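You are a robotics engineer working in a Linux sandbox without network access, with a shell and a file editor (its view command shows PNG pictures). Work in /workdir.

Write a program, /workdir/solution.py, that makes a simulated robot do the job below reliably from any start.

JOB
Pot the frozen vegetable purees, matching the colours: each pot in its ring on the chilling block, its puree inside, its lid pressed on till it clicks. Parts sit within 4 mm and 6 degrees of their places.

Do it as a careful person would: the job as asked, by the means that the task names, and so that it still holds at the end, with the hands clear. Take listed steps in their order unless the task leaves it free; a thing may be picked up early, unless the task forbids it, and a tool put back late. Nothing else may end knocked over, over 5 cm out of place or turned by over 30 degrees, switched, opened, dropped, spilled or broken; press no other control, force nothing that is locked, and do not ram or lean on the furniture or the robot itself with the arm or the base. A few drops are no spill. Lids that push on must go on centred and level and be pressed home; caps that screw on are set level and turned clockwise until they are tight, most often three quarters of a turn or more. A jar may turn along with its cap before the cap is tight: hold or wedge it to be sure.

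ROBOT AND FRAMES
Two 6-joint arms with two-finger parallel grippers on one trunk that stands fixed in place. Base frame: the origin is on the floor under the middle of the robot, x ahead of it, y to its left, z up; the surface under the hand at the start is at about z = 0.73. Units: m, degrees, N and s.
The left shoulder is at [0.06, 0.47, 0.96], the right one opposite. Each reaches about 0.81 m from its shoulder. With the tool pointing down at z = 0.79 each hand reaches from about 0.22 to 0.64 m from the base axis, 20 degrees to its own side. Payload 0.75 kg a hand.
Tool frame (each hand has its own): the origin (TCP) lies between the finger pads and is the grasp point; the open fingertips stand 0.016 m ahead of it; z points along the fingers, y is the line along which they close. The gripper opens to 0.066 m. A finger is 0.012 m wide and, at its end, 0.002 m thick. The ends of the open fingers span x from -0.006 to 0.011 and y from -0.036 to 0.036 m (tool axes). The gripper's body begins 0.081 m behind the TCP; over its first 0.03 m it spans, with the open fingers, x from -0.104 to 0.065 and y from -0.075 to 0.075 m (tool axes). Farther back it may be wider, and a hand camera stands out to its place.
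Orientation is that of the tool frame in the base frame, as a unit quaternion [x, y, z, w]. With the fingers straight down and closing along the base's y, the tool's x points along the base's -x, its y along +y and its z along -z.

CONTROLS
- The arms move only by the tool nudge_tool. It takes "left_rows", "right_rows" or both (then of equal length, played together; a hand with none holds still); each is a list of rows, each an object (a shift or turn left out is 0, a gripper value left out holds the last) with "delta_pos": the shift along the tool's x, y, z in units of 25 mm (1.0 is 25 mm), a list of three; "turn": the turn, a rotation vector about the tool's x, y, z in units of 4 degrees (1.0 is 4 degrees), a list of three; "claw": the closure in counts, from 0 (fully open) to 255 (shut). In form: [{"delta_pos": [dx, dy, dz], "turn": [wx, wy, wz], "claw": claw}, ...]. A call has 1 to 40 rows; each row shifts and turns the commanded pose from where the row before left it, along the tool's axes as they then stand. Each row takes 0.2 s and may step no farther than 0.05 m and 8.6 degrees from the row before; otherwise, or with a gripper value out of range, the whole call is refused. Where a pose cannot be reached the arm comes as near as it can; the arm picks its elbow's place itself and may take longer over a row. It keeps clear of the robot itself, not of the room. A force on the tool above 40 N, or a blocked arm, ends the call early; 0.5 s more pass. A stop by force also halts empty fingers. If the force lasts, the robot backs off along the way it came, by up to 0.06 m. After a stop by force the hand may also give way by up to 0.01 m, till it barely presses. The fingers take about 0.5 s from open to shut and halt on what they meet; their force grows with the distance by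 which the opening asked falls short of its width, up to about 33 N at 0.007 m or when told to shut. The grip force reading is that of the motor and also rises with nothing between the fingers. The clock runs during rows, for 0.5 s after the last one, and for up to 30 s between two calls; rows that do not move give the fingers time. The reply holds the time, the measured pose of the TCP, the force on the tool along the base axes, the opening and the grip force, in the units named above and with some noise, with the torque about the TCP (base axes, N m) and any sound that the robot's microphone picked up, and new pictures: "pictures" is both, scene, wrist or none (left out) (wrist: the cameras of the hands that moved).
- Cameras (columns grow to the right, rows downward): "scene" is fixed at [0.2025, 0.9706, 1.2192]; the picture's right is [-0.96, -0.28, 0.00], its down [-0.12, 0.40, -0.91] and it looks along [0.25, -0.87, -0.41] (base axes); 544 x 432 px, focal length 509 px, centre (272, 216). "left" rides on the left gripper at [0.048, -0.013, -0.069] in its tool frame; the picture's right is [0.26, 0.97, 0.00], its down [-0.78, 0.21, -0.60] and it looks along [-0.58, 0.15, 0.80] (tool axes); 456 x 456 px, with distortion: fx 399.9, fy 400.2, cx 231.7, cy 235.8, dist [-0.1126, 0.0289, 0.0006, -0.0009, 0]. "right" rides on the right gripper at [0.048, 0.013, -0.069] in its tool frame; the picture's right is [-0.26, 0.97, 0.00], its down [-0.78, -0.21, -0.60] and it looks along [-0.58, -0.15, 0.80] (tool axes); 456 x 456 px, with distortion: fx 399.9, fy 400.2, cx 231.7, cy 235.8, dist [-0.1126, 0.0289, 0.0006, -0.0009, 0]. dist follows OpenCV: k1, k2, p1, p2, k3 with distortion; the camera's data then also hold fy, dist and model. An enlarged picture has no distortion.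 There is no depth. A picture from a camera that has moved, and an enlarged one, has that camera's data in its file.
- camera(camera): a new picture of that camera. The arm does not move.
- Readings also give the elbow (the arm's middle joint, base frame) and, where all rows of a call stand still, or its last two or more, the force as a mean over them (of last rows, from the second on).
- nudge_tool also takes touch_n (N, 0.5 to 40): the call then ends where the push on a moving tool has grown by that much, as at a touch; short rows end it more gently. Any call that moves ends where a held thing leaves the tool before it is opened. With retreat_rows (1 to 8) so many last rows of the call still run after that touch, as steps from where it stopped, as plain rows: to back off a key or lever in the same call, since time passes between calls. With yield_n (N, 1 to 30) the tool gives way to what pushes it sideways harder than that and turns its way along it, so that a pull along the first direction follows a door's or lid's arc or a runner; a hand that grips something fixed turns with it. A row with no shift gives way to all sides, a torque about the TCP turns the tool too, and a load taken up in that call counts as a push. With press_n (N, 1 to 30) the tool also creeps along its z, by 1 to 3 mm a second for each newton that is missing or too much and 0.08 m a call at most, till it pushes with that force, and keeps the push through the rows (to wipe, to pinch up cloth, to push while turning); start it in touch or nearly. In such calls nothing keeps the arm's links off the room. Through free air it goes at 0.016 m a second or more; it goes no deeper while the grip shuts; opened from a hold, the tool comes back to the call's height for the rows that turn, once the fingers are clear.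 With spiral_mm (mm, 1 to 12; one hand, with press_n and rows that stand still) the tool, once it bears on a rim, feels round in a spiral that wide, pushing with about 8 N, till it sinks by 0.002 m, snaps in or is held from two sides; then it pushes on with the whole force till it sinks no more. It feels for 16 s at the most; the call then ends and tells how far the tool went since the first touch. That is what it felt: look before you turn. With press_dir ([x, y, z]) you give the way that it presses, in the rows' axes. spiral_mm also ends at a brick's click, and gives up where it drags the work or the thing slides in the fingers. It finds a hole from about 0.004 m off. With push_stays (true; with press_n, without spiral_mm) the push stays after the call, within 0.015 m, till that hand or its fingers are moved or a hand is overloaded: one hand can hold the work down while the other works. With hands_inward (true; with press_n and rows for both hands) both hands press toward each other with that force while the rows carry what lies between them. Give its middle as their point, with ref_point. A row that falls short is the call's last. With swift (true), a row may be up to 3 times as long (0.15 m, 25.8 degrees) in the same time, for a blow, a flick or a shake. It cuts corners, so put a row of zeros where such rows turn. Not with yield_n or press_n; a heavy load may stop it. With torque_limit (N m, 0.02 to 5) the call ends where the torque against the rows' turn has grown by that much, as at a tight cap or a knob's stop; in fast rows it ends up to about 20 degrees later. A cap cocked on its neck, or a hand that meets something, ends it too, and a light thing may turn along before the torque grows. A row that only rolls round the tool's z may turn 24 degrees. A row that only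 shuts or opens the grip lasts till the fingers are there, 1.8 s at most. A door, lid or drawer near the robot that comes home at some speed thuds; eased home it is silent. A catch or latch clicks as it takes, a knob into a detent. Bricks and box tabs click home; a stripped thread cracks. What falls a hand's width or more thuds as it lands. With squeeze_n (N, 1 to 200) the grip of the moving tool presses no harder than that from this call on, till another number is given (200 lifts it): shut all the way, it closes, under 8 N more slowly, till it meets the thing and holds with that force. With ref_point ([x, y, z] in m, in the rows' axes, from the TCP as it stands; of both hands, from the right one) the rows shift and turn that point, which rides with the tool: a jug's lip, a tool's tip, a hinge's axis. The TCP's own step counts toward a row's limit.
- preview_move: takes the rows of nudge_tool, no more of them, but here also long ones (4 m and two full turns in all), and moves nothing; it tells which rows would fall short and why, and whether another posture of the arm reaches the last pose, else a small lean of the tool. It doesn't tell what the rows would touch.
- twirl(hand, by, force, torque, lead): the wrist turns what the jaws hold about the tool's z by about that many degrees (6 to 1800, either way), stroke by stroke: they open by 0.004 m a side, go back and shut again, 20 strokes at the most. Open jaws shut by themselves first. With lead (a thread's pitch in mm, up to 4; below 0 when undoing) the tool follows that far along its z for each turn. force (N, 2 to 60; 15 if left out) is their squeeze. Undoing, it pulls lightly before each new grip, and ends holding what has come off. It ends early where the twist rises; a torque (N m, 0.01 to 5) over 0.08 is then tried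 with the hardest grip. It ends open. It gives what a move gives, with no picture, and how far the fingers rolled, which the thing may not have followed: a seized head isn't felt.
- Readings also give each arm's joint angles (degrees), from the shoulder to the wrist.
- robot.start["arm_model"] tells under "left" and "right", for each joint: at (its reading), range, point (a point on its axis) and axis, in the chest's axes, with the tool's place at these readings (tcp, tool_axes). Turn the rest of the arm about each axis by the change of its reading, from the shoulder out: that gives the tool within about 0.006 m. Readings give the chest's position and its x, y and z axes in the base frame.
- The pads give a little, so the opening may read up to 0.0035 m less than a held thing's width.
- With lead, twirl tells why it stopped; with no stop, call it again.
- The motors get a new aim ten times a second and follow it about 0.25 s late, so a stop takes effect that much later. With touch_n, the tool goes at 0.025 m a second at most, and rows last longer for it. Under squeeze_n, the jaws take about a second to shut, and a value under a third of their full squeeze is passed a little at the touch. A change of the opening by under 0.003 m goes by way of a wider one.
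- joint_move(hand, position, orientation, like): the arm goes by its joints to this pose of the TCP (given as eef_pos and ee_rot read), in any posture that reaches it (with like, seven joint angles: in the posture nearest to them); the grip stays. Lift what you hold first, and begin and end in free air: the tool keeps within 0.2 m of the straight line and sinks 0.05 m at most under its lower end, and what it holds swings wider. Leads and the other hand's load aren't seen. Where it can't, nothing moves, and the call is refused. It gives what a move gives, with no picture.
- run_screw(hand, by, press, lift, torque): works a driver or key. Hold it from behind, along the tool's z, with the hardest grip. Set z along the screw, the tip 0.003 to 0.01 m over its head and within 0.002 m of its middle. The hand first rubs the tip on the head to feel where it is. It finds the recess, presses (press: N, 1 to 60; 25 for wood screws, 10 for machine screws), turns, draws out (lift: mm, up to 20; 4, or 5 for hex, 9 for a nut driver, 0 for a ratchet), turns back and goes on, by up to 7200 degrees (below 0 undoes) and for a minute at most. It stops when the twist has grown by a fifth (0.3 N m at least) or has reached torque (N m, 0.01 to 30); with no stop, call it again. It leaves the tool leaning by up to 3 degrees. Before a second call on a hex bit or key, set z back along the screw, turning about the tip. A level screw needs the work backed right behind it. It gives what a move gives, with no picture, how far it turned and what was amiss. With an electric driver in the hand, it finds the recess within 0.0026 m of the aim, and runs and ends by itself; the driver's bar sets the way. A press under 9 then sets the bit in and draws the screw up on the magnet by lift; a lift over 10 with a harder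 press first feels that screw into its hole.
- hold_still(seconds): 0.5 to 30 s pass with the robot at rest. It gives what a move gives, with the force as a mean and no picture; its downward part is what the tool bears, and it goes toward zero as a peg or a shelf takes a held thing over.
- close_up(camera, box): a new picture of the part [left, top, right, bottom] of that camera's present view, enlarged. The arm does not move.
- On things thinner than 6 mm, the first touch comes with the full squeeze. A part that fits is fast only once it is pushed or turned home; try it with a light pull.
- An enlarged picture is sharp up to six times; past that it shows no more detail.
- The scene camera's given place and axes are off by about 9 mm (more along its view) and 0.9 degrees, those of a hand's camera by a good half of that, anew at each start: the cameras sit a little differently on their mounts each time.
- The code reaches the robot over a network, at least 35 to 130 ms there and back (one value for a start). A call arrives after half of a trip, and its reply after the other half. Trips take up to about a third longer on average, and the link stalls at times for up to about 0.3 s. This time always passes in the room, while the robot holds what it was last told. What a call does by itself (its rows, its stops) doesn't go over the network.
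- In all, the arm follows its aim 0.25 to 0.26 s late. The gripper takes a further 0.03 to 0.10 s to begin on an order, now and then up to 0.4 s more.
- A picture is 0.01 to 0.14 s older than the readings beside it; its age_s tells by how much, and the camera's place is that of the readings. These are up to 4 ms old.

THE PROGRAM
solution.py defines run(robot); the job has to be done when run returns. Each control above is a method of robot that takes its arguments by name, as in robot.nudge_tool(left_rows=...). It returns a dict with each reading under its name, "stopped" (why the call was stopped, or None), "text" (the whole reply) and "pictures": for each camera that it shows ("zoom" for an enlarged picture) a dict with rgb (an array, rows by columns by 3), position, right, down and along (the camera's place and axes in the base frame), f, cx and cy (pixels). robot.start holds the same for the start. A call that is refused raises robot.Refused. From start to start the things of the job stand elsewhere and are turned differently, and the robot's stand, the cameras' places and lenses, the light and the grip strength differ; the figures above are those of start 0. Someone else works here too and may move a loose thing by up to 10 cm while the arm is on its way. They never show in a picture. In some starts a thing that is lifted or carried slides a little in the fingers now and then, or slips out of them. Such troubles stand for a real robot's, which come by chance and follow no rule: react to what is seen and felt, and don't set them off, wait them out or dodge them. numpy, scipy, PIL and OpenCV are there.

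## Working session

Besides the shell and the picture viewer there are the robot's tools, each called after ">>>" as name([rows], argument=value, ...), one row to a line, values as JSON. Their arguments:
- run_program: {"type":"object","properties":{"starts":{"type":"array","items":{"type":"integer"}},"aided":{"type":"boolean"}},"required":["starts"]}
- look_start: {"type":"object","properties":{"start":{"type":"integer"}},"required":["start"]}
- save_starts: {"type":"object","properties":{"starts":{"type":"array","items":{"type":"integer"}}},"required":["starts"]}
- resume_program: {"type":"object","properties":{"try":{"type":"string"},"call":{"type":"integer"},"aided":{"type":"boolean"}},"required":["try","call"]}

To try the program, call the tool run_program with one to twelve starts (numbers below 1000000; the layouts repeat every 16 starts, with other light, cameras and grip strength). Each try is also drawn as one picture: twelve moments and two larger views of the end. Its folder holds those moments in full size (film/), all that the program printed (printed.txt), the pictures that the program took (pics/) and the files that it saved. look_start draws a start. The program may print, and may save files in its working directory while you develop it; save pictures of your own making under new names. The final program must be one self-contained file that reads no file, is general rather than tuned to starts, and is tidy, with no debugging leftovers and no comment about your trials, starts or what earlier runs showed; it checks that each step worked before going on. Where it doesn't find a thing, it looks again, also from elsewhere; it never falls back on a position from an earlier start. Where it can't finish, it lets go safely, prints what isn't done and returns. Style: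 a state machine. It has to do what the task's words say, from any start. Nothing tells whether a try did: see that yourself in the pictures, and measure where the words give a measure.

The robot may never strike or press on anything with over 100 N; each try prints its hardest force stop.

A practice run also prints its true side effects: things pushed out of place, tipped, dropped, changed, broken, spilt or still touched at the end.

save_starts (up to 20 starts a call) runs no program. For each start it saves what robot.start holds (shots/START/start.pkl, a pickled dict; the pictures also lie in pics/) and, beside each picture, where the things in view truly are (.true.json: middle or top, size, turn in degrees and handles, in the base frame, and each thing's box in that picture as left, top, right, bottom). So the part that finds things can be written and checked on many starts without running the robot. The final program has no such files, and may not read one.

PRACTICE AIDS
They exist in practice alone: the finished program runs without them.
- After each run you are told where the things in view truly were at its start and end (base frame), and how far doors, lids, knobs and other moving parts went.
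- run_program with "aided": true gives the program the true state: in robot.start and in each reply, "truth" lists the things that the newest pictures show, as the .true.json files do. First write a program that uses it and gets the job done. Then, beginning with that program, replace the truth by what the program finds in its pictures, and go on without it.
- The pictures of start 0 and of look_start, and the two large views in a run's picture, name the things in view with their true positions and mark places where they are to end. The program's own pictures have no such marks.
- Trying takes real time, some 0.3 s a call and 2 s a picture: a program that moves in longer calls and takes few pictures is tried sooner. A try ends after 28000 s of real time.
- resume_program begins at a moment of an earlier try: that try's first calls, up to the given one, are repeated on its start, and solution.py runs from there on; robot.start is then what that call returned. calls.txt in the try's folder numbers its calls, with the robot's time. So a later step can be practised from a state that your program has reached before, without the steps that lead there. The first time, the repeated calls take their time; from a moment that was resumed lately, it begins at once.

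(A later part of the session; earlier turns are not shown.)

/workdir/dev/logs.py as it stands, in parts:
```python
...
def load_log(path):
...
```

```bash
cd /workdir; cat src/g_job.py
```

```text
# ---------------------------------------------------------------- the job

class State(Enum):
    SURVEY = auto()
    CHOOSE = auto()
    SEARCH = auto()
    APPROACH = auto()
    GRASP = auto()
    CARRY = auto()
    AIM = auto()
    INSERT = auto()
    HOOK = auto()
    PRESS = auto()
    CENTRE = auto()
    SET_ASIDE = auto()
    VERIFY = auto()
    RECOVER = auto()
    FIND_BLOCK = auto()
    INSPECT = auto()
    DONE = auto()


class OutOfReach(Trouble):
    """No hand can get to where it is wanted."""


# Places of the hand for looking over the table: distance from the shoulder and outward bearing in degrees.
SURVEY_STATIONS = ((0.34, 12), (0.58, 7), (0.62, -3), (0.62, -18), (0.62, -38), (0.62, -62), (0.34, -20))
SEARCH_PLACES = [np.array([x, y, BOARD_Z]) for x in (0.27, 0.43, 0.59, 0.74) for y in np.arange(-0.54, 0.55, 0.18)
                 if card_distance(np.array([x, y, TABLE_Z])) > 0]
CARRY_Z = 0.812    # of a carried part's underside
PUREE_DROP_Z = 0.771  # of a puree's underside when it is let go, with the fingertips well over the pot's rim
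LOOK_Z = 0.96      # of the camera for a close look
MOST_SETBACKS = 12  # for any one part
SNAGS_PER_HOLD = 2  # after more, the part is set aside and grasped anew
# A puree has 2.9 mm of play in its pot, so the pot must stand near the middle of its ring. How near will do, by round:
CENTRED = (0.0007, 0.0007, 0.0008, 0.0009, 0.0011, 0.0013, 0.004)


class Job:
    """The state machine. Each state's method does one step, checks it, and returns the next state."""

    def __init__(self, robot):
        self.robot = robot
        self.calibration = Calibration()
        self.bench = Bench(self.calibration)
        self.hands = [Hand(robot, side, self.calibration) for side in SHOULDERS]
        self.hand = None    # the one at work; the other is parked
        self.shape, self.colour = None, None  # of the part in work
        self.move = None
        self.origin = None  # the part in work as it stood
        self.held = None    # the same in tool axes, while the hand holds it
        self.snags = 0      # setbacks since it was taken
        self.clicked = set()  # names of lids
        self.centrings = Counter()
        self.block_misses = 0
        self.setbacks = Counter()
        self.blocked = {}    # name: how many parts were seated when no hand could take it
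        self.shunned = defaultdict(list)  # name: poses of the hand at which something went wrong

    @property
    def name(self):
        return name_of(self.shape, self.colour) if self.shape else "survey"

    def run(self):
        state = State.SURVEY
        while state is not State.DONE and sum(self.setbacks.values()) < 8 * MOST_SETBACKS:
            try:
                state = getattr(self, state.name.lower())()
            except (Trouble, self.robot.Refused) as trouble:
                print(f"{self.name}, {state.name.lower()}: {trouble}")
                self.setbacks[self.name] += 1
                state = State.RECOVER
            for hand in self.hands:
                if hand.clicked and self.shape is LID:
                    self.clicked.add(self.name)
                hand.clicked = False
        self.finish()

    # ---- helpers

    @property
    def seat(self):
        """The part in work as deep in its seat as the hand takes it."""
        return self.bench.goal(self.shape, self.colour, PUREE_DROP_Z if self.shape is PUREE else self.shape.seat_z)

    @property
    def hold(self):
        """The hold that the hand is posed by: a lid is dipped, and a part is set aside as it hangs."""
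        if not self.move.to_seat:
            return replace(self.held, axis=self.move.hold.axis)
        return self.held.turned(about_y(-LID_DIP) @ self.held.axis) if self.shape is LID else self.held

    def planner(self):
        return Planner(self.bench, (self.name, name_of(POT, self.colour)), self.shunned[self.name])

    @staticmethod
    def station(hand, distance, azimuth, z=1.06):
        angle = azimuth * DEG * hand.outward
        position = SHOULDERS[hand.side] * [1, 1, 0] + [distance * np.cos(angle), distance * np.sin(angle), z]
        return position, leaning(angle + 20 * DEG * hand.outward, 34 * DEG)

    def use(self, hand):
        """Parks the other hand, if that one was at work."""
        if self.hand not in (None, hand):
            self.hand.travel(self.station(self.hand, *SURVEY_STATIONS[0]))
        self.hand = hand

    def take_handiest(self, option, hands):
        """Sets the hand to work whose option, a cost and a way of doing something, is best; returns that way."""
        cost, way, hand = min(((*option(hand), hand) for hand in hands), key=lambda o: o[0] + 3 * (o[2] is not self.hand))
        if cost == np.inf:
            raise OutOfReach("no hand can get there")
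        self.use(hand)
        return way

    def look(self):
        """A view in which what the hand holds counts as being in the way."""
        view = self.hand.look()
        return view.without([self.held.moved(view.pose).body(0.002)]) if self.held else view

    def observe(self, target, eye_z=LOOK_Z, hands=None, near=None, unlike=()):
        """Takes the handiest camera over a place and returns its view."""
        planner, laden = Planner(self.bench, shunned=[*self.shunned[self.name], *unlike]), self.held is not None
        pose = self.take_handiest(lambda hand: planner.viewpoint(hand, target, eye_z, near, laden),
                                  [self.hand] if laden else hands or self.hands)
        self.hand.travel(pose, None if laden else FULL_OPENING)
        return self.look()

    def check_block(self, view, *hidden):
        found = self.bench.track_block(view.without(part.body(0.002) for part in hidden))
        view.set_pose(self.calibration.true_pose(view.side, view.reading))
        self.block_misses = 0 if found else self.block_misses + 1
        if not found:
            raise Trouble("the block is not where it was")

    def check_hold(self):
        """Measures how the part sits in the fingers; returns the view."""
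        if not self.hand.grips(self.shape):
            raise Trouble("the part has left the fingers")
        view = self.hand.look()
        margin = None if self.shape is PUREE else 8  # a held puree does not show how it leans
        expected = self.held.moved(view.pose)
        sighting = find_part(view, expected, 0.003, margin, least=0.6) or find_part(view, expected, 0.015, margin, least=0.45)
        if sighting is None:
            raise Trouble("the part does not show between the fingers")
        hold = sighting.part.relative_to(view.pose)
        note("  hold", (hold.middle - self.held.middle) * 1000, angle_between(hold.axis, self.held.axis) / DEG, sighting.quality)
        self.held = hold
        return view

    def take_aim(self):
        """Measures the hold and, over the block, the block's place, in one picture."""
        view = self.check_hold()
        if self.move.to_seat:
            self.check_block(view, self.held.moved(view.pose))

    def pose_over_goal(self, foot_z, beyond=0.0):
        """The hand's pose that has the held part over its goal, or so far beyond it, with its underside at this height."""
        goal = self.bench.goal(self.shape, self.colour, foot_z) if self.move.to_seat else self.move.goal
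        rise = 0.0 if self.move.to_seat else foot_z - goal.foot[2]
        position, tool = hand_pose(self.hold, goal, self.move.heading)
        return position + about_z(self.move.heading) @ [beyond, 0, rise], tool

    def lower_to(self, foot_z, beyond=0.0, **limits):
        """Lowers the held part over its goal; returns how far above that height it stays."""
        short = self.hand.lower(self.pose_over_goal(foot_z, beyond), self.held.foot, **limits)
        note("lower", self.hand.miss(self.pose_over_goal(foot_z, beyond), self.held.foot) @ about_z(self.move.heading) * 1000, self.hand.reply[f"{self.hand.side}_force"])
        return short

    def close_on_part(self):
        """Finds the part once more from just above, and shuts the fingers on it."""
        hand, move, shape = self.hand, self.move, self.shape
        hand.travel(raised(hand_pose(move.hold, self.origin, move.heading), 0.06, self.origin.axis))
        sighting = find_part(hand.look(), self.origin, 0.012)
        if sighting is None:
            raise Trouble("it does not show under the hand")
        note("  hover", (sighting.part.middle - self.origin.middle) * 1000, sighting.quality)
        self.origin = sighting.part
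        pose = hand_pose(move.hold, self.origin, move.heading)
        hand.line_up(raised(pose, shape.height - shape.grip_height + 0.008, self.origin.axis), 0.002)
        if hand.lower(pose) > 0.004:
            raise Trouble("the fingers met something on the way down")
        note("  down", hand.miss(pose) * 1000, hand.joints / DEG)
        hold = self.origin.relative_to(hand.pose)
        hand.set_fingers(0.0)
        if not hand.grips(shape):
            raise Trouble("the fingers did not close on it")
        self.held, self.snags = replace(hold, middle=hold.middle * [1, 0, 1], axis=unit(hold.axis * [1, 0, 1])), 0

    def let_go(self):
        """Lowers what the hand holds until it rests on something, and opens the fingers."""
        hand = self.hand
        lowest = raised(hand.pose, TABLE_Z - self.held.moved(hand.pose).foot[2])
        for gap in np.r_[hand.miss(lowest)[2] - 0.01:0:-0.01, 0]:
            if hand.lower(raised(lowest, gap)) > 0.005:
                break
        self.release()

    def release(self):
        self.bench.last_seen[self.name], self.held = self.held.moved(self.hand.pose).middle, None
        self.hand.set_fingers(FULL_OPENING)
        self.hand.glide(raised(self.hand.pose, 0.06))

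    # ---- states

    def survey(self):
        """Looks over the table with each hand, finding its camera's mount, the block and the parts."""
        again = self.setbacks["survey"]
        self.calibration.forget()
        for hand in self.hands:
            hand.jump(self.station(hand, *SURVEY_STATIONS[0]))
        self.hand, shots = None, []
        for hand in self.hands:
            self.use(hand)
            pictures = []
            for distance, azimuth in SURVEY_STATIONS:
                hand.travel(self.station(hand, distance - 0.02 * again, azimuth - 5 * again), FULL_OPENING)
                pictures.append(hand.picture())
            hand.mount, support = locate_camera([hand.view(picture) for picture in pictures], hand.given_mount)
            if support < 0.7:
                raise Trouble("the fingers do not show clearly")
            if not any([self.bench.find_block(hand.view(picture), not self.calibration.block.any()) for picture in pictures]):
                raise Trouble("the block does not show")
            for eye_z, turn in ((1.04, 15), (0.97, 70), (0.92, 25)):
                middle = on_block(self.calibration.block, np.zeros(3))
                near = inverse(hand.side, (middle, leaning(bearing(hand.side, middle) + turn * DEG * hand.outward, 0.7)))
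                hand.travel(Planner(self.bench).viewpoint(hand, middle, eye_z, near)[1])
                pictures.append(hand.picture())
                if not self.bench.find_block(hand.view(pictures[-1]), anew=False):
                    self.check_block(hand.view(pictures[-1]))
            shots += [(hand, picture) for picture in pictures]
        views = [hand.view(picture) for hand, picture in shots]
        self.bench.read_rings(views)
        self.bench.update(views)
        note("survey", self.calibration.block, len(self.bench.loose))
        return State.CHOOSE

    def choose(self):
        """Picks the next part in the card's order: the pots, then the purees, then the lids."""
        for (stage, self.shape), self.colour in product(enumerate(SHAPES), COLOURS):
            ready = stage == 0 or name_of(SHAPES[stage - 1], self.colour) in self.bench.seated
            waits = self.blocked.get(self.name) == len(self.bench.seated) or self.setbacks[self.name] >= MOST_SETBACKS
            if ready and not waits and self.name not in self.bench.seated:
                return State.APPROACH if self.name in self.bench.loose else State.SEARCH
        return State.INSPECT

    def search(self):
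        """Looks for a missing part: in its seat if it was near there, where it was last seen, and all over the table."""
        last = self.bench.last_seen.get(self.name)
        if last is not None and flat_distance(last, self.seat.middle) < 0.08:
            if self.bench.confirm(self.look_at_seat(self.shape), self.shape, self.colour):
                return State.VERIFY
        height = 1.05 - 0.03 * (self.setbacks[self.name] % 3)
        looks = [] if last is None else [(np.r_[last[:2], BOARD_Z], eye_z) for eye_z in (height, LOOK_Z)]
        places = list(SEARCH_PLACES)
        while places:
            anchor = self.hand.pose[0] if not looks else looks[-1][0] if last is None else (looks[-1][0] + 2 * last) / 3
            looks.append((places.pop(int(np.argmin([flat_distance(place, anchor) for place in places]))), height))
        taken = []
        for place, eye_z in looks:
            with suppress(OutOfReach):
                if self.name in self.bench.update([self.observe(place, eye_z, unlike=taken[-1:])]):
                    return State.CHOOSE
                taken.append(self.hand.pose)
        self.setbacks[self.name] += MOST_SETBACKS // 2
        raise Trouble("it is nowhere to be seen")

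    def approach(self):
        """Looks closely at the part and its neighbours, and plans its move by what shows."""
        part = self.bench.loose[self.name]
        idea = self.planner().sketch(self.hands, part, self.seat)
        if idea.cost < np.inf:
            view = self.observe(part.face, hands=[idea.hand], near=idea.hand.joints_for(hand_pose(idea.hold, part, idea.heading)))
        else:
            view = self.observe(part.face)
        if self.name not in self.bench.update([view]) and not self.bench.refind(view, part, 0.015):
            del self.bench.loose[self.name]
            raise Trouble("it is not where it was")
        self.origin, planner = self.bench.loose[self.name], self.planner()
        self.move = planner.plan(self.hand, self.hands, self.origin, self.seat)
        if self.move.cost < np.inf:
            note("plan", self.name, self.origin.middle, (self.origin.middle - part.middle) * 1000, "tilt", self.origin.tilt / DEG, self.hand.side, self.move.cost,
                 "lean", angle_between(self.move.hold.axis, -UP) / DEG, self.move.heading / DEG, self.move.to_seat or self.move.goal.middle)
            return State.GRASP
        if planner.sketch([hand for hand in self.hands if hand is not self.hand], self.origin, self.seat).cost < np.inf:
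            raise Trouble("this hand cannot take it")
        self.blocked[self.name] = len(self.bench.seated)
        note("!!! blocked", self.name, self.origin.middle, self.origin.axis)
        return State.CHOOSE

    def grasp(self):
        """Takes the part and lifts it."""
        self.close_on_part()
        del self.bench.loose[self.name]
        self.hand.glide(raised(self.hand.pose, max(CARRY_Z - self.origin.foot[2], 0.03)))
        self.check_hold()
        return State.CARRY

    def carry(self):
        """Takes the part over its goal; after a setback, by way of a fresh look at its seat."""
        if self.move.to_seat:
            if self.setbacks[self.name]:
                self.look_at_seat(self.shape)
            self.move.goal = self.seat
        cost, self.move.heading = self.planner().best_heading(self.hand, self.hold, self.move.goal)
        if cost == np.inf:
            self.snags = max(self.snags, SNAGS_PER_HOLD)
            raise Trouble("it cannot be set down as it is held")
        self.hand.travel(self.pose_over_goal(CARRY_Z))
        return State.AIM

    def aim(self):
        """Lines the part up just over its goal, by fresh pictures."""
        to_seat = self.move.to_seat
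        entry_z = self.shape.entry_z if to_seat else self.move.goal.foot[2]
        beyond = -LID_SHORT if to_seat and self.shape is LID else 0.0
        self.calibration.loosen_block(0.0006)
        self.take_aim()
        self.hand.glide(self.pose_over_goal(entry_z + 0.012, beyond))
        self.take_aim()
        self.hand.line_up(self.pose_over_goal(entry_z + 0.004, beyond), 0.0012 if to_seat else 0.003, self.held.foot)
        note("lined", self.hand.miss(self.pose_over_goal(entry_z + 0.004, beyond), self.held.foot) * 1000, self.hand.joints / DEG)
        return State.SET_ASIDE if not to_seat else State.HOOK if self.shape is LID else State.INSERT

    def insert(self):
        """Lowers a pot into its ring, or a puree into its pot's mouth, and lets go."""
        shape = self.shape
        release_z = shape.seat_z
        if shape is PUREE:
            grip_height = (FINGER_CORNER - self.held.foot) @ self.held.axis
            release_z = PUREE_DROP_Z + np.clip(shape.grip_height - grip_height, -0.002, 0.006)
        if self.lower_to(shape.entry_z - 0.007) > 0.0045 or self.lower_to(release_z) > 0.0045:
            raise Trouble("it does not go down all the way")
        self.release()
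        return State.VERIFY

    def hook(self):
        """Hooks a lid's low edge over the rim and slips it on, as far as the pot can give way in its ring, and lets go."""
        play = RING_INNER - POT.radius - self.bench.off_centre(self.seat) @ about_z(self.move.heading)[:, 0]
        self.calibration.loosen_block(0.001)
        self.lower_to(RIM_Z - 0.004, -LID_SHORT, tries=2)
        if self.lower_to(RIM_Z - 0.009, play + 0.0005, tries=6, step=0.005) > 0.005:
            raise Trouble("it does not slip over the rim")
        self.hand.ease_off()
        self.release()
        return State.VERIFY

    def press(self):
        """Presses a lid that sits level on its pot with the shut fingertips, until it clicks."""
        planner = self.planner()
        pose = self.take_handiest(lambda hand: planner.pressing(hand, self.origin), self.hands)
        self.hand.travel(raised(pose, 0.03), opening=0.0)
        self.hand.line_up(raised(pose, 0.008), 0.002)
        self.hand.lower(raised(pose, 0.002), tries=2)
        self.calibration.loosen_block(0.001)
        note("  touch", self.hand.miss(pose) * 1000)
        self.hand.push((17, 27))
        if not self.hand.clicked:
            raise Trouble("it did not click")
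        return State.VERIFY

    def centre(self):
        """Takes a closed pot by its lid and, without lifting it, slides it to the middle of its ring."""
        self.centrings[self.name] += 1
        planner = self.planner()
        self.move = self.take_handiest(lambda hand: ((move := planner.leg(hand, self.origin, self.origin)).cost, move), self.hands)
        self.close_on_part()
        try:
            self.take_aim()
            for step in range(12):
                miss = self.bench.off_centre(self.held.moved(self.hand.pose))
                note("  centre", miss * 1000)
                if np.linalg.norm(miss) < 0.0003 + 0.00003 * step:
                    break
                self.hand.inch(miss)
        finally:
            self.release()
        return State.VERIFY

    def set_aside(self):
        if self.lower_to(self.move.goal.foot[2]) > 0.015:
            raise Trouble("it does not go down all the way")
        self.bench.note(self.move.goal)
        self.release()
        return State.CHOOSE

    def look_at_seat(self, shape):
        """Looks at a seat, and measures the block and any open pot there."""
        seat = self.bench.goal(shape, self.colour, shape.seat_z)
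        view = self.observe(seat.top)
        self.check_block(view, seat)
        if self.held and shape is not POT and not self.bench.measure_pot(view, self.colour):
            raise Trouble("its pot does not show")
        return view

    def verify(self):
        """Checks by a slanting look, or by two, that the part sits where it belongs."""
        for _ in range(2):
            view = self.look_at_seat(self.shape)
            self.origin = self.bench.confirm(view, self.shape, self.colour)
            if self.origin is None:
                self.shunned[self.name].append(self.hand.pose)
            elif self.shape is LID and self.name not in self.clicked:
                return State.PRESS
            else:
                self.bench.seat(self.origin)
                off_centre = np.linalg.norm(self.bench.off_centre(self.origin))
                return State.CENTRE if self.shape is LID and off_centre > CENTRED[self.centrings[self.name]] else State.CHOOSE
        if self.name not in self.clicked:
            self.bench.refind(view, self.bench.goal(self.shape, self.colour, self.shape.entry_z - 0.005), 0.03)
        raise Trouble("it does not sit in its place")

    def recover(self):
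        """Gets the hand out of the work and decides how to go on."""
        if self.shape is None:
            return State.SURVEY if self.setbacks["survey"] < 5 else State.DONE
        hand, self.snags = self.hand, self.snags + 1
        self.shunned[self.name].append(hand.pose)
        if self.held is not None and not hand.grips(self.shape):
            self.held, self.bench.last_seen[self.name] = None, hand.pose[0]
        if self.held is not None and self.snags > 2 * SNAGS_PER_HOLD + 1:
            self.let_go()
        hand.glide(raised(hand.pose, max(0.86 - hand.pose[0][2], 0.01)), opening=None if self.held else FULL_OPENING)
        hand.jump(raised(hand.pose, 0.01))
        if self.block_misses > 1:
            return State.FIND_BLOCK
        if self.held is None:
            is_closed = self.name in self.bench.seated and self.setbacks[self.name] < MOST_SETBACKS
            return State.VERIFY if is_closed else State.CHOOSE
        if self.snags > SNAGS_PER_HOLD:
            self.move.to_seat = False
            self.move.goal = self.planner().spot_for(hand, self.hold, self.hands, self.seat) or self.origin
        return State.CARRY

    def find_block(self):
        """Looks for the block from high above, first where it stood and then around that place."""
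        middle = on_block(self.calibration.block, np.zeros(3))
        for place in middle + np.vstack([np.zeros(3), circle(0.07, count=5)]):
            with suppress(OutOfReach):
                if self.bench.find_block(self.observe(place, 1.08), anew=True, least=0.4):
                    self.block_misses = 0
                    return State.CARRY if self.held else State.CHOOSE
        raise Trouble("the block does not show")

    def inspect(self):
        """Looks once more at each lid, and strikes off any that three looks do not show in its place."""
        self.shape, view = LID, None
        for self.colour in COLOURS:
            looks = 0
            while self.name in self.bench.seated and not (view and self.bench.confirm(view, LID, self.colour)):
                if looks == 3:
                    del self.bench.seated[self.name]
                    self.setbacks[self.name] = MOST_SETBACKS
                    break
                view, looks = self.look_at_seat(LID), looks + 1
                self.shunned[self.name].append(self.hand.pose)
        return State.DONE

    def finish(self):
        """Lets go of anything held, parks the hand and tells what is not done."""
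        with suppress(Trouble, self.robot.Refused):
            if self.held:
                self.let_go()
        with suppress(Trouble, self.robot.Refused):
            self.use(None)
        undone = [name_of(shape, colour) for shape, colour in product(SHAPES, COLOURS)
                  if name_of(shape, colour) not in self.bench.seated]
        print("Not done: " + ", ".join(undone) if undone else "All six pots are filled and their lids have clicked.")


def run(robot):
    Job(robot).run()
```

```bash
cd /workdir; cat build.sh; cat dev/b_surv.py; cat dev/rec.py; cat dev/replay.py; ls dev snaps | head -150 | tr '\n' ' '
```

```text
#!/bin/bash
# build.sh            -> final file;  build.sh dev [extra.py] -> with recording (and another run())
cd /workdir; cat src/[a-z]_*.py > dev/lib.py
python3 dev/strip.py dev/lib.py dev/final.py || exit 1
cp dev/lib.py solution.py; echo "def note(*a): pass" >> dev/lib.py
if [ "$1" = dev ]; then
  [ -n "$2" ] && cat "$2" >> solution.py
  cat dev/rec.py | sed 1d >> solution.py; echo "run = recorded(run)" >> solution.py
else
  cp dev/final.py solution.py
fi
python3 -m py_compile solution.py
"""b_surv.py variant.py tag step : survey benchmark with a patched lib"""
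import sys,importlib.util
spec=importlib.util.spec_from_file_location('lib',sys.argv[1]);lib=importlib.util.module_from_spec(spec);sys.modules['lib']=lib;spec.loader.exec_module(lib)
from bench import *
import glob,time
from collections import Counter
from b_far import possible
step=int(sys.argv[3]);t0=time.time();SH={s.name:s for s in SHAPES}
tot=Counter();hit=Counter();wrong=[];miss=[];tilt=[];per=Counter()
for f in sorted(glob.glob('/workdir/views/surv_*.pkl'))[int(sys.argv[4]) if sys.argv[4:] else 0::step]:
    R=pickle.load(open(f,'rb'));ok=possible(R);T={NAME[nm]:t for nm,t in R['T'].items() if nm in NAME};ALL=[]
    for j,d in enumerate(R['views']):
        v=mk(d);S=spot_parts(v,.7345,ok);things=one_each(S);ALL+=S
        for nm,t in T.items():
            sh=SH[nm.split()[1]];c=np.array(t['centre']);vis=v.shows(v.pixels(Part(sh,c).body())).mean()
            s=[s for s in things if flat_distance(s.part.middle,c)<.025]
            good=bool(s) and s[0].part.shape is sh and s[0].part.axis[2]>0
            if s and not good: wrong.append((R['run'],j,nm,round(float(vis),2),s[0].part.shape.name,round(s[0].quality,2)))
            if vis>.97:
                tot[sh.name]+=1;hit[sh.name]+=good
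                if good: tilt.append((abs(s[0].part.settled().tilt/DEG-t['tilt'])>6,s[0].quality))
                else: miss.append((R['run'],j,nm))
    things=one_each(ALL)
    for nm,t in T.items():
        s=[s for s in things if flat_distance(s.part.middle,t['centre'])<.025]
        per['ok' if s and s[0].part.shape.name==nm.split()[1] and s[0].part.axis[2]>0 else 'bad']+=1
    per['extra']+=len(things)-18
print(sys.argv[2],{k:'%d/%d'%(tot[k]-hit[k],tot[k]) for k in tot},'wrong',len(wrong),'tiltbad/q',np.mean(tilt,0).round(3).tolist(),dict(per),'%.0f s'%(time.time()-t0))
pickle.dump(miss,open(f'/tmp/miss_{sys.argv[2]}.pkl','wb'));pickle.dump(wrong,open(f'/tmp/wrong_{sys.argv[2]}.pkl','wb'))
"""development only: records every call of a try"""
import pickle, traceback, time, glob, os
class Rec:
    def __init__(s,robot):
        s._r=robot;s.start=robot.start;s.Refused=robot.Refused;s.n=-1;s.file=open('log.pkl','wb');s.add('start',{},robot.start)
    def add(s,*e): s.n+=1;pickle.dump(e,s.file);s.file.flush()
    def __getattr__(s,name):
        f=getattr(s._r,name)
        def g(**k):
            try: r=f(**k)
            except s.Refused as e: s.add(name,k,str(e));raise
            s.add(name,k,r);return r
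        return g
def plain(job):
    P=lambda p:(p.shape.name,p.middle,p.axis,p.colour);b=job.bench
    return dict(cal=(job.calibration.state,job.calibration.spread),rings=b.rings,last_seen=dict(b.last_seen),
        seated={k:P(p) for k,p in b.seated.items()},loose={k:P(p) for k,p in b.loose.items()},hand=job.hand and job.hand.side,
        hands={h.side:(h.mount,h.command,h.band_shift.copy(),{k:v for k,v in h.reply.items() if k not in('pictures','truth')}) for h in job.hands})
def restore(robot):
    """the Job as it was at the moment from which this try is resumed"""
    for f in sorted(glob.glob('/workdir/snaps/*.pkl'),reverse=True):
        run=os.path.basename(f)[:-4]
        for n,(t,pos,d) in pickle.load(open(f,'rb')).items():
            if abs(t-robot.start['time'])<2.5 and np.allclose(pos,np.r_[robot.start['left_eef_pos'],robot.start['right_eef_pos']],atol=0.0015): break
        else: continue
        break
    else: raise SystemExit('no snapshot at %r'%({k:robot.start.get(k) for k in ('time','left_eef_pos','right_eef_pos')},))
    note('resumed',run,n);now=robot.start;robot.start=d['start'];job=Job(robot);robot.start=now
    S={s.name:s for s in SHAPES};P=lambda p:Part(S[p[0]],*p[1:]);b=job.bench
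    job.calibration.state,job.calibration.spread=d['cal'];b.rings,b.last_seen=d['rings'],d['last_seen']
    b.seated={k:P(p) for k,p in d['seated'].items()};b.loose={k:P(p) for k,p in d['loose'].items()}
    for h in job.hands:
        h.mount,h.command,h.band_shift,h.reply=d['hands'][h.side]
        if h.side==d['hand']: job.hand=h
    job.survey=lambda:State.CHOOSE
    return job
def keep(job,store,n,start):
    reply=max((h.reply for h in job.hands),key=lambda r:r['time'])
    store[n]=(reply['time'],np.r_[reply['left_eef_pos'],reply['right_eef_pos']],dict(plain(job),start=start))
def recorded(fn):
    def run(robot):
        import builtins
        r=Rec(robot);REC[:]=[r];t=time.time();pr=builtins.print
        builtins.print=lambda *a,**k:note("!!!",*a)
        store={};choose=Job.choose;name=os.path.basename(os.getcwd());start=[robot.start]
        def kept(job):
            keep(job,store,r.n,start[0]);pickle.dump(store,open('/workdir/snaps/%s.pkl'%name,'wb'));return choose(job)
        if robot.start['time']<1: Job.choose=kept
        try: fn(r) if robot.start['time']<1 else restore(r).run()
        except Exception: note('!!! crash',traceback.format_exc());raise
        finally:
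            builtins.print=pr
            print(([l for l in open('notes.txt') if '!!!' in l] or [''])[-1].strip(),'| real %.0f s, cpu %.0f s, calls %d'%(time.time()-t,time.process_time(),r.n))
    return run
def note(*a):
    f=lambda x:(np.array2string(x,precision=3 if np.abs(x).max(initial=0)<1 else 1,suppress_small=True,max_line_width=200).replace('\n','') if isinstance(x,np.ndarray) else '%.2f'%x if isinstance(x,float) else str(x))
    open('notes.txt','a').write('[%d] '%REC[0].n+' '.join(map(f,a))+'\n')
REC=[]
"""replays a try's replies into the Job of the current (or a given) source"""
import pickle,sys,importlib.util,builtins,numpy as np
sys.path.insert(0,'/workdir/dev');sys.path.insert(0,'/workdir')
np.set_printoptions(precision=2,suppress=True,linewidth=200)
from logs import load_log
class End(BaseException): pass
class Replay:
    class Refused(Exception): pass
    def __init__(s,log,stop=None): s.log=log;s.start=log[0][2];s.i=0;s.stop=stop
    def __getattr__(s,name):
        def g(**k):
            if s.i+1>=len(s.log) or s.i==s.stop: raise End('end at %d'%s.i)
            m,kk,r=s.log[s.i+1]
            if m!=name: raise End('call %d is %s, not %s'%(s.i+1,m,name))
            s.i+=1
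            if isinstance(r,str): raise s.Refused(r)
            return r
        return g
    def truth(s,back=0): return {t['name']:t for t in s.log[s.i-back][2].get('truth',[])}
def load(path):
    spec=importlib.util.spec_from_file_location('sol',path);m=importlib.util.module_from_spec(spec);sys.modules['sol']=m;spec.loader.exec_module(m);return m
def replay(run,hook=None,src=None,stop=None):
    log=load_log(f'/workdir/runs/{run}/log.pkl');m=load(src or f'/workdir/runs/{run}/solution.py')
    r=Replay(log,stop);job=m.Job(r);m.note=(lambda *a:hook(m,job,r,*a)) if hook else (lambda *a:None)
    try: job.run()
    except End as e: print(e)
    return m,job,r
VEG={'red':'tomato','green':'pea','orange':'carrot','purple':'beetroot','white':'potato','yellow':'pumpkin'}
def tname(name):
    c,k=name.split();return {'pot':f'{c} freezer pot','lid':f'{c} pot lid','puree':f'frozen {VEG[c]} puree'}[k]
dev: __pycache__ aimset.py b_far.py b_held.py b_lid.py b_lid2.py b_surv.py bench.py blk.py cal1.pkl cal2.pkl cal3.pkl cal4.pkl cal5.pkl cal6.pkl cal7.pkl cal8.pkl check.py conf_dump.py cover.py d_aim.py d_spot.py d_spot2.py d_upd.py dump.py dyn.py dyn2.py dyn3.py e_surv.py ed.py emod.py exp.py final.py fing.py fric.py hand.py kin.py lib.py lid_dump.py logs.py mkset.py mounts.pkl off.py ov.py pics.py pnp.py poses0.pkl r_aim.py r_aim2.py r_aim3.py r_belief.py r_block.py r_cen.py r_cen2.py r_cen3.py r_drop.py r_end.py r_far.py r_grip.py r_hold.py r_lid.py r_pdrop.py r_seat.py r_slip.py r_spiral.py r_spot.py r_track.py r_trials.py r_u.py rec.py replay.py rows.pkl s_miss.py show.py snap.py sol011.py sol024.py stiff.py strip.py surv_dump.py t_aim.py t_bad.py t_blk.py t_cam.py t_card.py t_col.py t_col2.py t_conf.py t_conf2.py t_conf3.py t_conf4.py t_conf5.py t_conf6.py t_far.py t_feat.py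 t_floor.py t_hand.py t_hand2.py t_lid.py t_map.py t_off.py t_parts.py t_plan.py t_plan2.py t_polar.py t_press.py t_pu.py t_pu2.py t_pu3.py t_pu4.py t_rd.py t_rep.py t_ring.py t_roll.py t_rule.py t_shape.py t_surv.py t_wall.py upd_dump.py x0.pkl x_dyn.py x_grasp.py x_jit.py x_lid.py x_press.py x_prev.py x_prof.py x_roll.py x_survey.py z_fall.py z_prof.py z_prof2.py z_zoom.py  snaps: 014_start7.pkl 014_start8.pkl 016_start0.pkl 016_start1.pkl 016_start10.pkl 016_start11.pkl 016_start12.pkl 016_start13.pkl 016_start14.pkl 016_start2.pkl 016_start3.pkl 016_start5.pkl 016_start6.pkl 016_start9.pkl 
```

```bash
cd /workdir/dev; (cat ../src025/[a-z]_*.py; echo "def note(*a): pass") > lib025.py; ../build.sh dev; cp lib.py lib_new.py; (OMP_NUM_THREADS=1 python3 b_surv.py lib025.py old 4 &  OMP_NUM_THREADS=1 python3 b_surv.py lib_new.py new 4; wait); cat bench.py | head -60; cat z_fall.py; cat x_prof.py
```

```text
old {'puree': '2/196', 'pot': '5/164', 'lid': '1/106'} wrong 27 tiltbad/q [0.057, 0.885] {'ok': 183, 'extra': 4, 'bad': 2} 338 s
new {'puree': '1/196', 'pot': '4/164', 'lid': '2/106'} wrong 31 tiltbad/q [0.052, 0.893] {'ok': 184, 'extra': 4, 'bad': 1} 393 s
import sys,pickle,numpy as np
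sys.path.insert(0,'/workdir/dev');sys.path.insert(0,'/workdir')
from lib import *
from replay import VEG,tname
np.set_printoptions(precision=1,suppress=True,linewidth=200)
NAME={tname(f'{c} {k}'):f'{c} {k}' for c in COLOURS for k in('pot','lid','puree')}
LENS={}
def views(run): return pickle.load(open(f'/workdir/views/{run}.pkl','rb'))
def mk(d):
    p=d['pic'];key=(p['f'],p['cx'])
    if key not in LENS: LENS[key]=Lens(p)
    return View(p['rgb'],LENS[key],d['mount'],d['side'],d['reading'],d['pose'],d['opening'])
from replay import *
from m import mosaic
import cv2
ims=[]
for run,name,a,b,n in (('025_start77','white puree',311,430,6),('025_start82','red pot',56,175,6),('020_start45','white puree',299,330,3)):
    log=load_log(f'/workdir/runs/{run}/log.pkl');got=[]
    for i in range(a,b):
        if log[i][0]!='camera': continue
        t={t['name']:t for t in log[i][2].get('truth',[])}.get(tname(name))
        pic=list(log[i][2]['pictures'].values())[0]
        if not t: continue
        d=np.array(t['centre'])-pic['position'];z=d@pic['along'];u=d@pic['right']/z*400+230;v=d@pic['down']/z*400+235
        if 40<u<416 and 40<v<416: got.append((z,i,u,v,t,pic))
    for z,i,u,v,t,pic in sorted(got,key=lambda g:g[0])[:n]:
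        h=int(.06/z*400);im=cv2.getRectSubPix(np.ascontiguousarray(pic['rgb']),(2*h,2*h),(float(u),float(v)));im=cv2.resize(im,(300,300),interpolation=cv2.INTER_CUBIC)
        cv2.putText(im,'%d t%s y%s'%(i,t['tilt'],t['yaw']),(4,16),0,.5,(0,0,255),1);ims.append(im)
mosaic(ims,'/workdir/v/a.png',5,1)

def _run(job):
    place = np.array([0.492, -0.193, 0.758]) if job.robot.start["time"] > 400 else np.array([0.353, 0.17, 0.755])
    for eye_z, shift in ((0.90, (0, 0)), (0.90, (0.02, 0)), (0.90, (-0.02, 0)), (0.90, (0, 0.02)), (0.90, (0, -0.02))):
        view = job.observe(place + [*shift, 0], eye_z)
        u, v = view.pixels(place) - 20
        job.robot.close_up(camera=job.hand.side, box=[int(u - 110), int(v - 110), int(u + 110), int(v + 110)])
        note("eye", view.eye, view.axes.ravel())
Job.run = _run
```

```bash
cd /workdir/dev; cat ed.py; cat surv_dump.py; cat logs.py; grep -n "" ../runs/025_start77/notes.txt | sed -n '/\[31[0-9]\]/,+12p' | head -30; python3 - <<'E'
from replay import *
log=load_log('/workdir/runs/025_start77/log.pkl')
for i in (315,317,319):
    print(i,log[i][0],[t for t in log[i][2].get('truth',[]) if 'potato' in t['name']])
E
ls ../runs | tail -8
```

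```text
def sub(path, old, new):
    path='/workdir/src/'+path if '/' not in path else path
    s=open(path).read()
    assert s.count(old)==1, (path, old, s.count(old))
    open(path,'w').write(s.replace(old,new))
def between(path, a, b, new):
    path='/workdir/src/'+path if '/' not in path else path
    s=open(path).read()
    i=s.index(a); j=s.index(b,i) if b else len(s)
    open(path,'w').write(s[:i]+new+s[j:])
A,B,C,D,E,F,G='a_base.py b_view.py c_scene.py d_hand.py e_bench.py f_plan.py g_job.py'.split()
"""surv_dump.py RUN.. -> views/surv_RUN.pkl : the survey's views with their final poses"""
from replay import *
import json,glob
for run in sys.argv[1:]:
    log=load_log(f'/workdir/runs/{run}/log.pkl');m=load(f'/workdir/runs/{run}/solution.py');m.note=lambda *a:None;m.print=lambda *a:None
    r=Replay(log);job=m.Job(r);V=m.View.__init__
    def init(s,rgb,*a,**k): V(s,rgb,*a,**k);s.raw=rgb
    m.View.__init__=init
    def upd(self,views):
        T={}
        for n,k,x in log[:r.i]:
            for t in x.get('truth',[]): T.setdefault(t['name'],t)
        out=dict(run=run,block=self.calibration.block.copy(),T=T,views=[dict(pic=dict(log[0][2]['pictures'][v.side],rgb=v.raw),mount=v.mount,side=v.side,reading=v.reading,pose=v.pose,opening=v.opening) for v in views])
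        pickle.dump(out,open(f'/workdir/views/surv_{run}.pkl','wb'));print(run,len(views),len(T),flush=True);raise End()
    m.Bench.update=upd
    try: job.run()
    except End: pass
import pickle
def load_log(path):
    out=[]
    with open(path,'rb') as f:
        while True:
            try: e=pickle.load(f)
            except (EOFError,pickle.UnpicklingError): return out
            if isinstance(e,list): return e
            out.append(e)
177:[311] !!! white puree, grasp: the part has left the fingers
178:[368] !!! white puree, search: it is nowhere to be seen
179:[426] !!! white puree, search: it is nowhere to be seen
180:[430] plan yellow puree [0.543 0.458 0.753] [0.3 0.6 5. ] tilt 18.13 left 0.06 lean 26.00 -9.46 True
181:[432]   hover [0.3 0.8 1.2] 1.00
182:[434]   steps 2
183:[436]   down [ 1.  -0.   0.3] [   8.8   33.8  110.7  -66.6   27.9 -105.7]
184:[439]   hold [-3.4  1.4  4.6] 0.19 1.00
185:[441]   hold [ 2.3 -1.7 -3.5] 0.03 0.95
186:[441]   block 0.09 1.00 0.19 [0.216 0.007 0.642]
187:[443]   hold [ 0.196 -0.044 -0.33 ] 0.02 0.93
188:[443]   block 0.10 1.00 0.25 [-0.014 -0.03   0.353]
189:[449]   steps 6
315 camera [{'name': 'frozen potato puree', 'centre': [0.492, -0.193, 0.758], 'size': [0.039, 0.039, 0.031], 'yaw': 69.0, 'tilt': 88, 'foot_top_z': [0.73, 0.786]}]
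317 camera [{'name': 'frozen potato puree', 'centre': [0.492, -0.193, 0.758], 'size': [0.039, 0.039, 0.031], 'yaw': 69.0, 'tilt': 88, 'foot_top_z': [0.73, 0.786]}]
319 camera [{'name': 'frozen potato puree', 'centre': [0.492, -0.193, 0.758], 'size': [0.039, 0.039, 0.031], 'yaw': 69.0, 'tilt': 88, 'foot_top_z': [0.73, 0.786]}]
025_start82
025_start83
025_start84
025_start85
025_start86
025_start87
026_start77
027_start82
```

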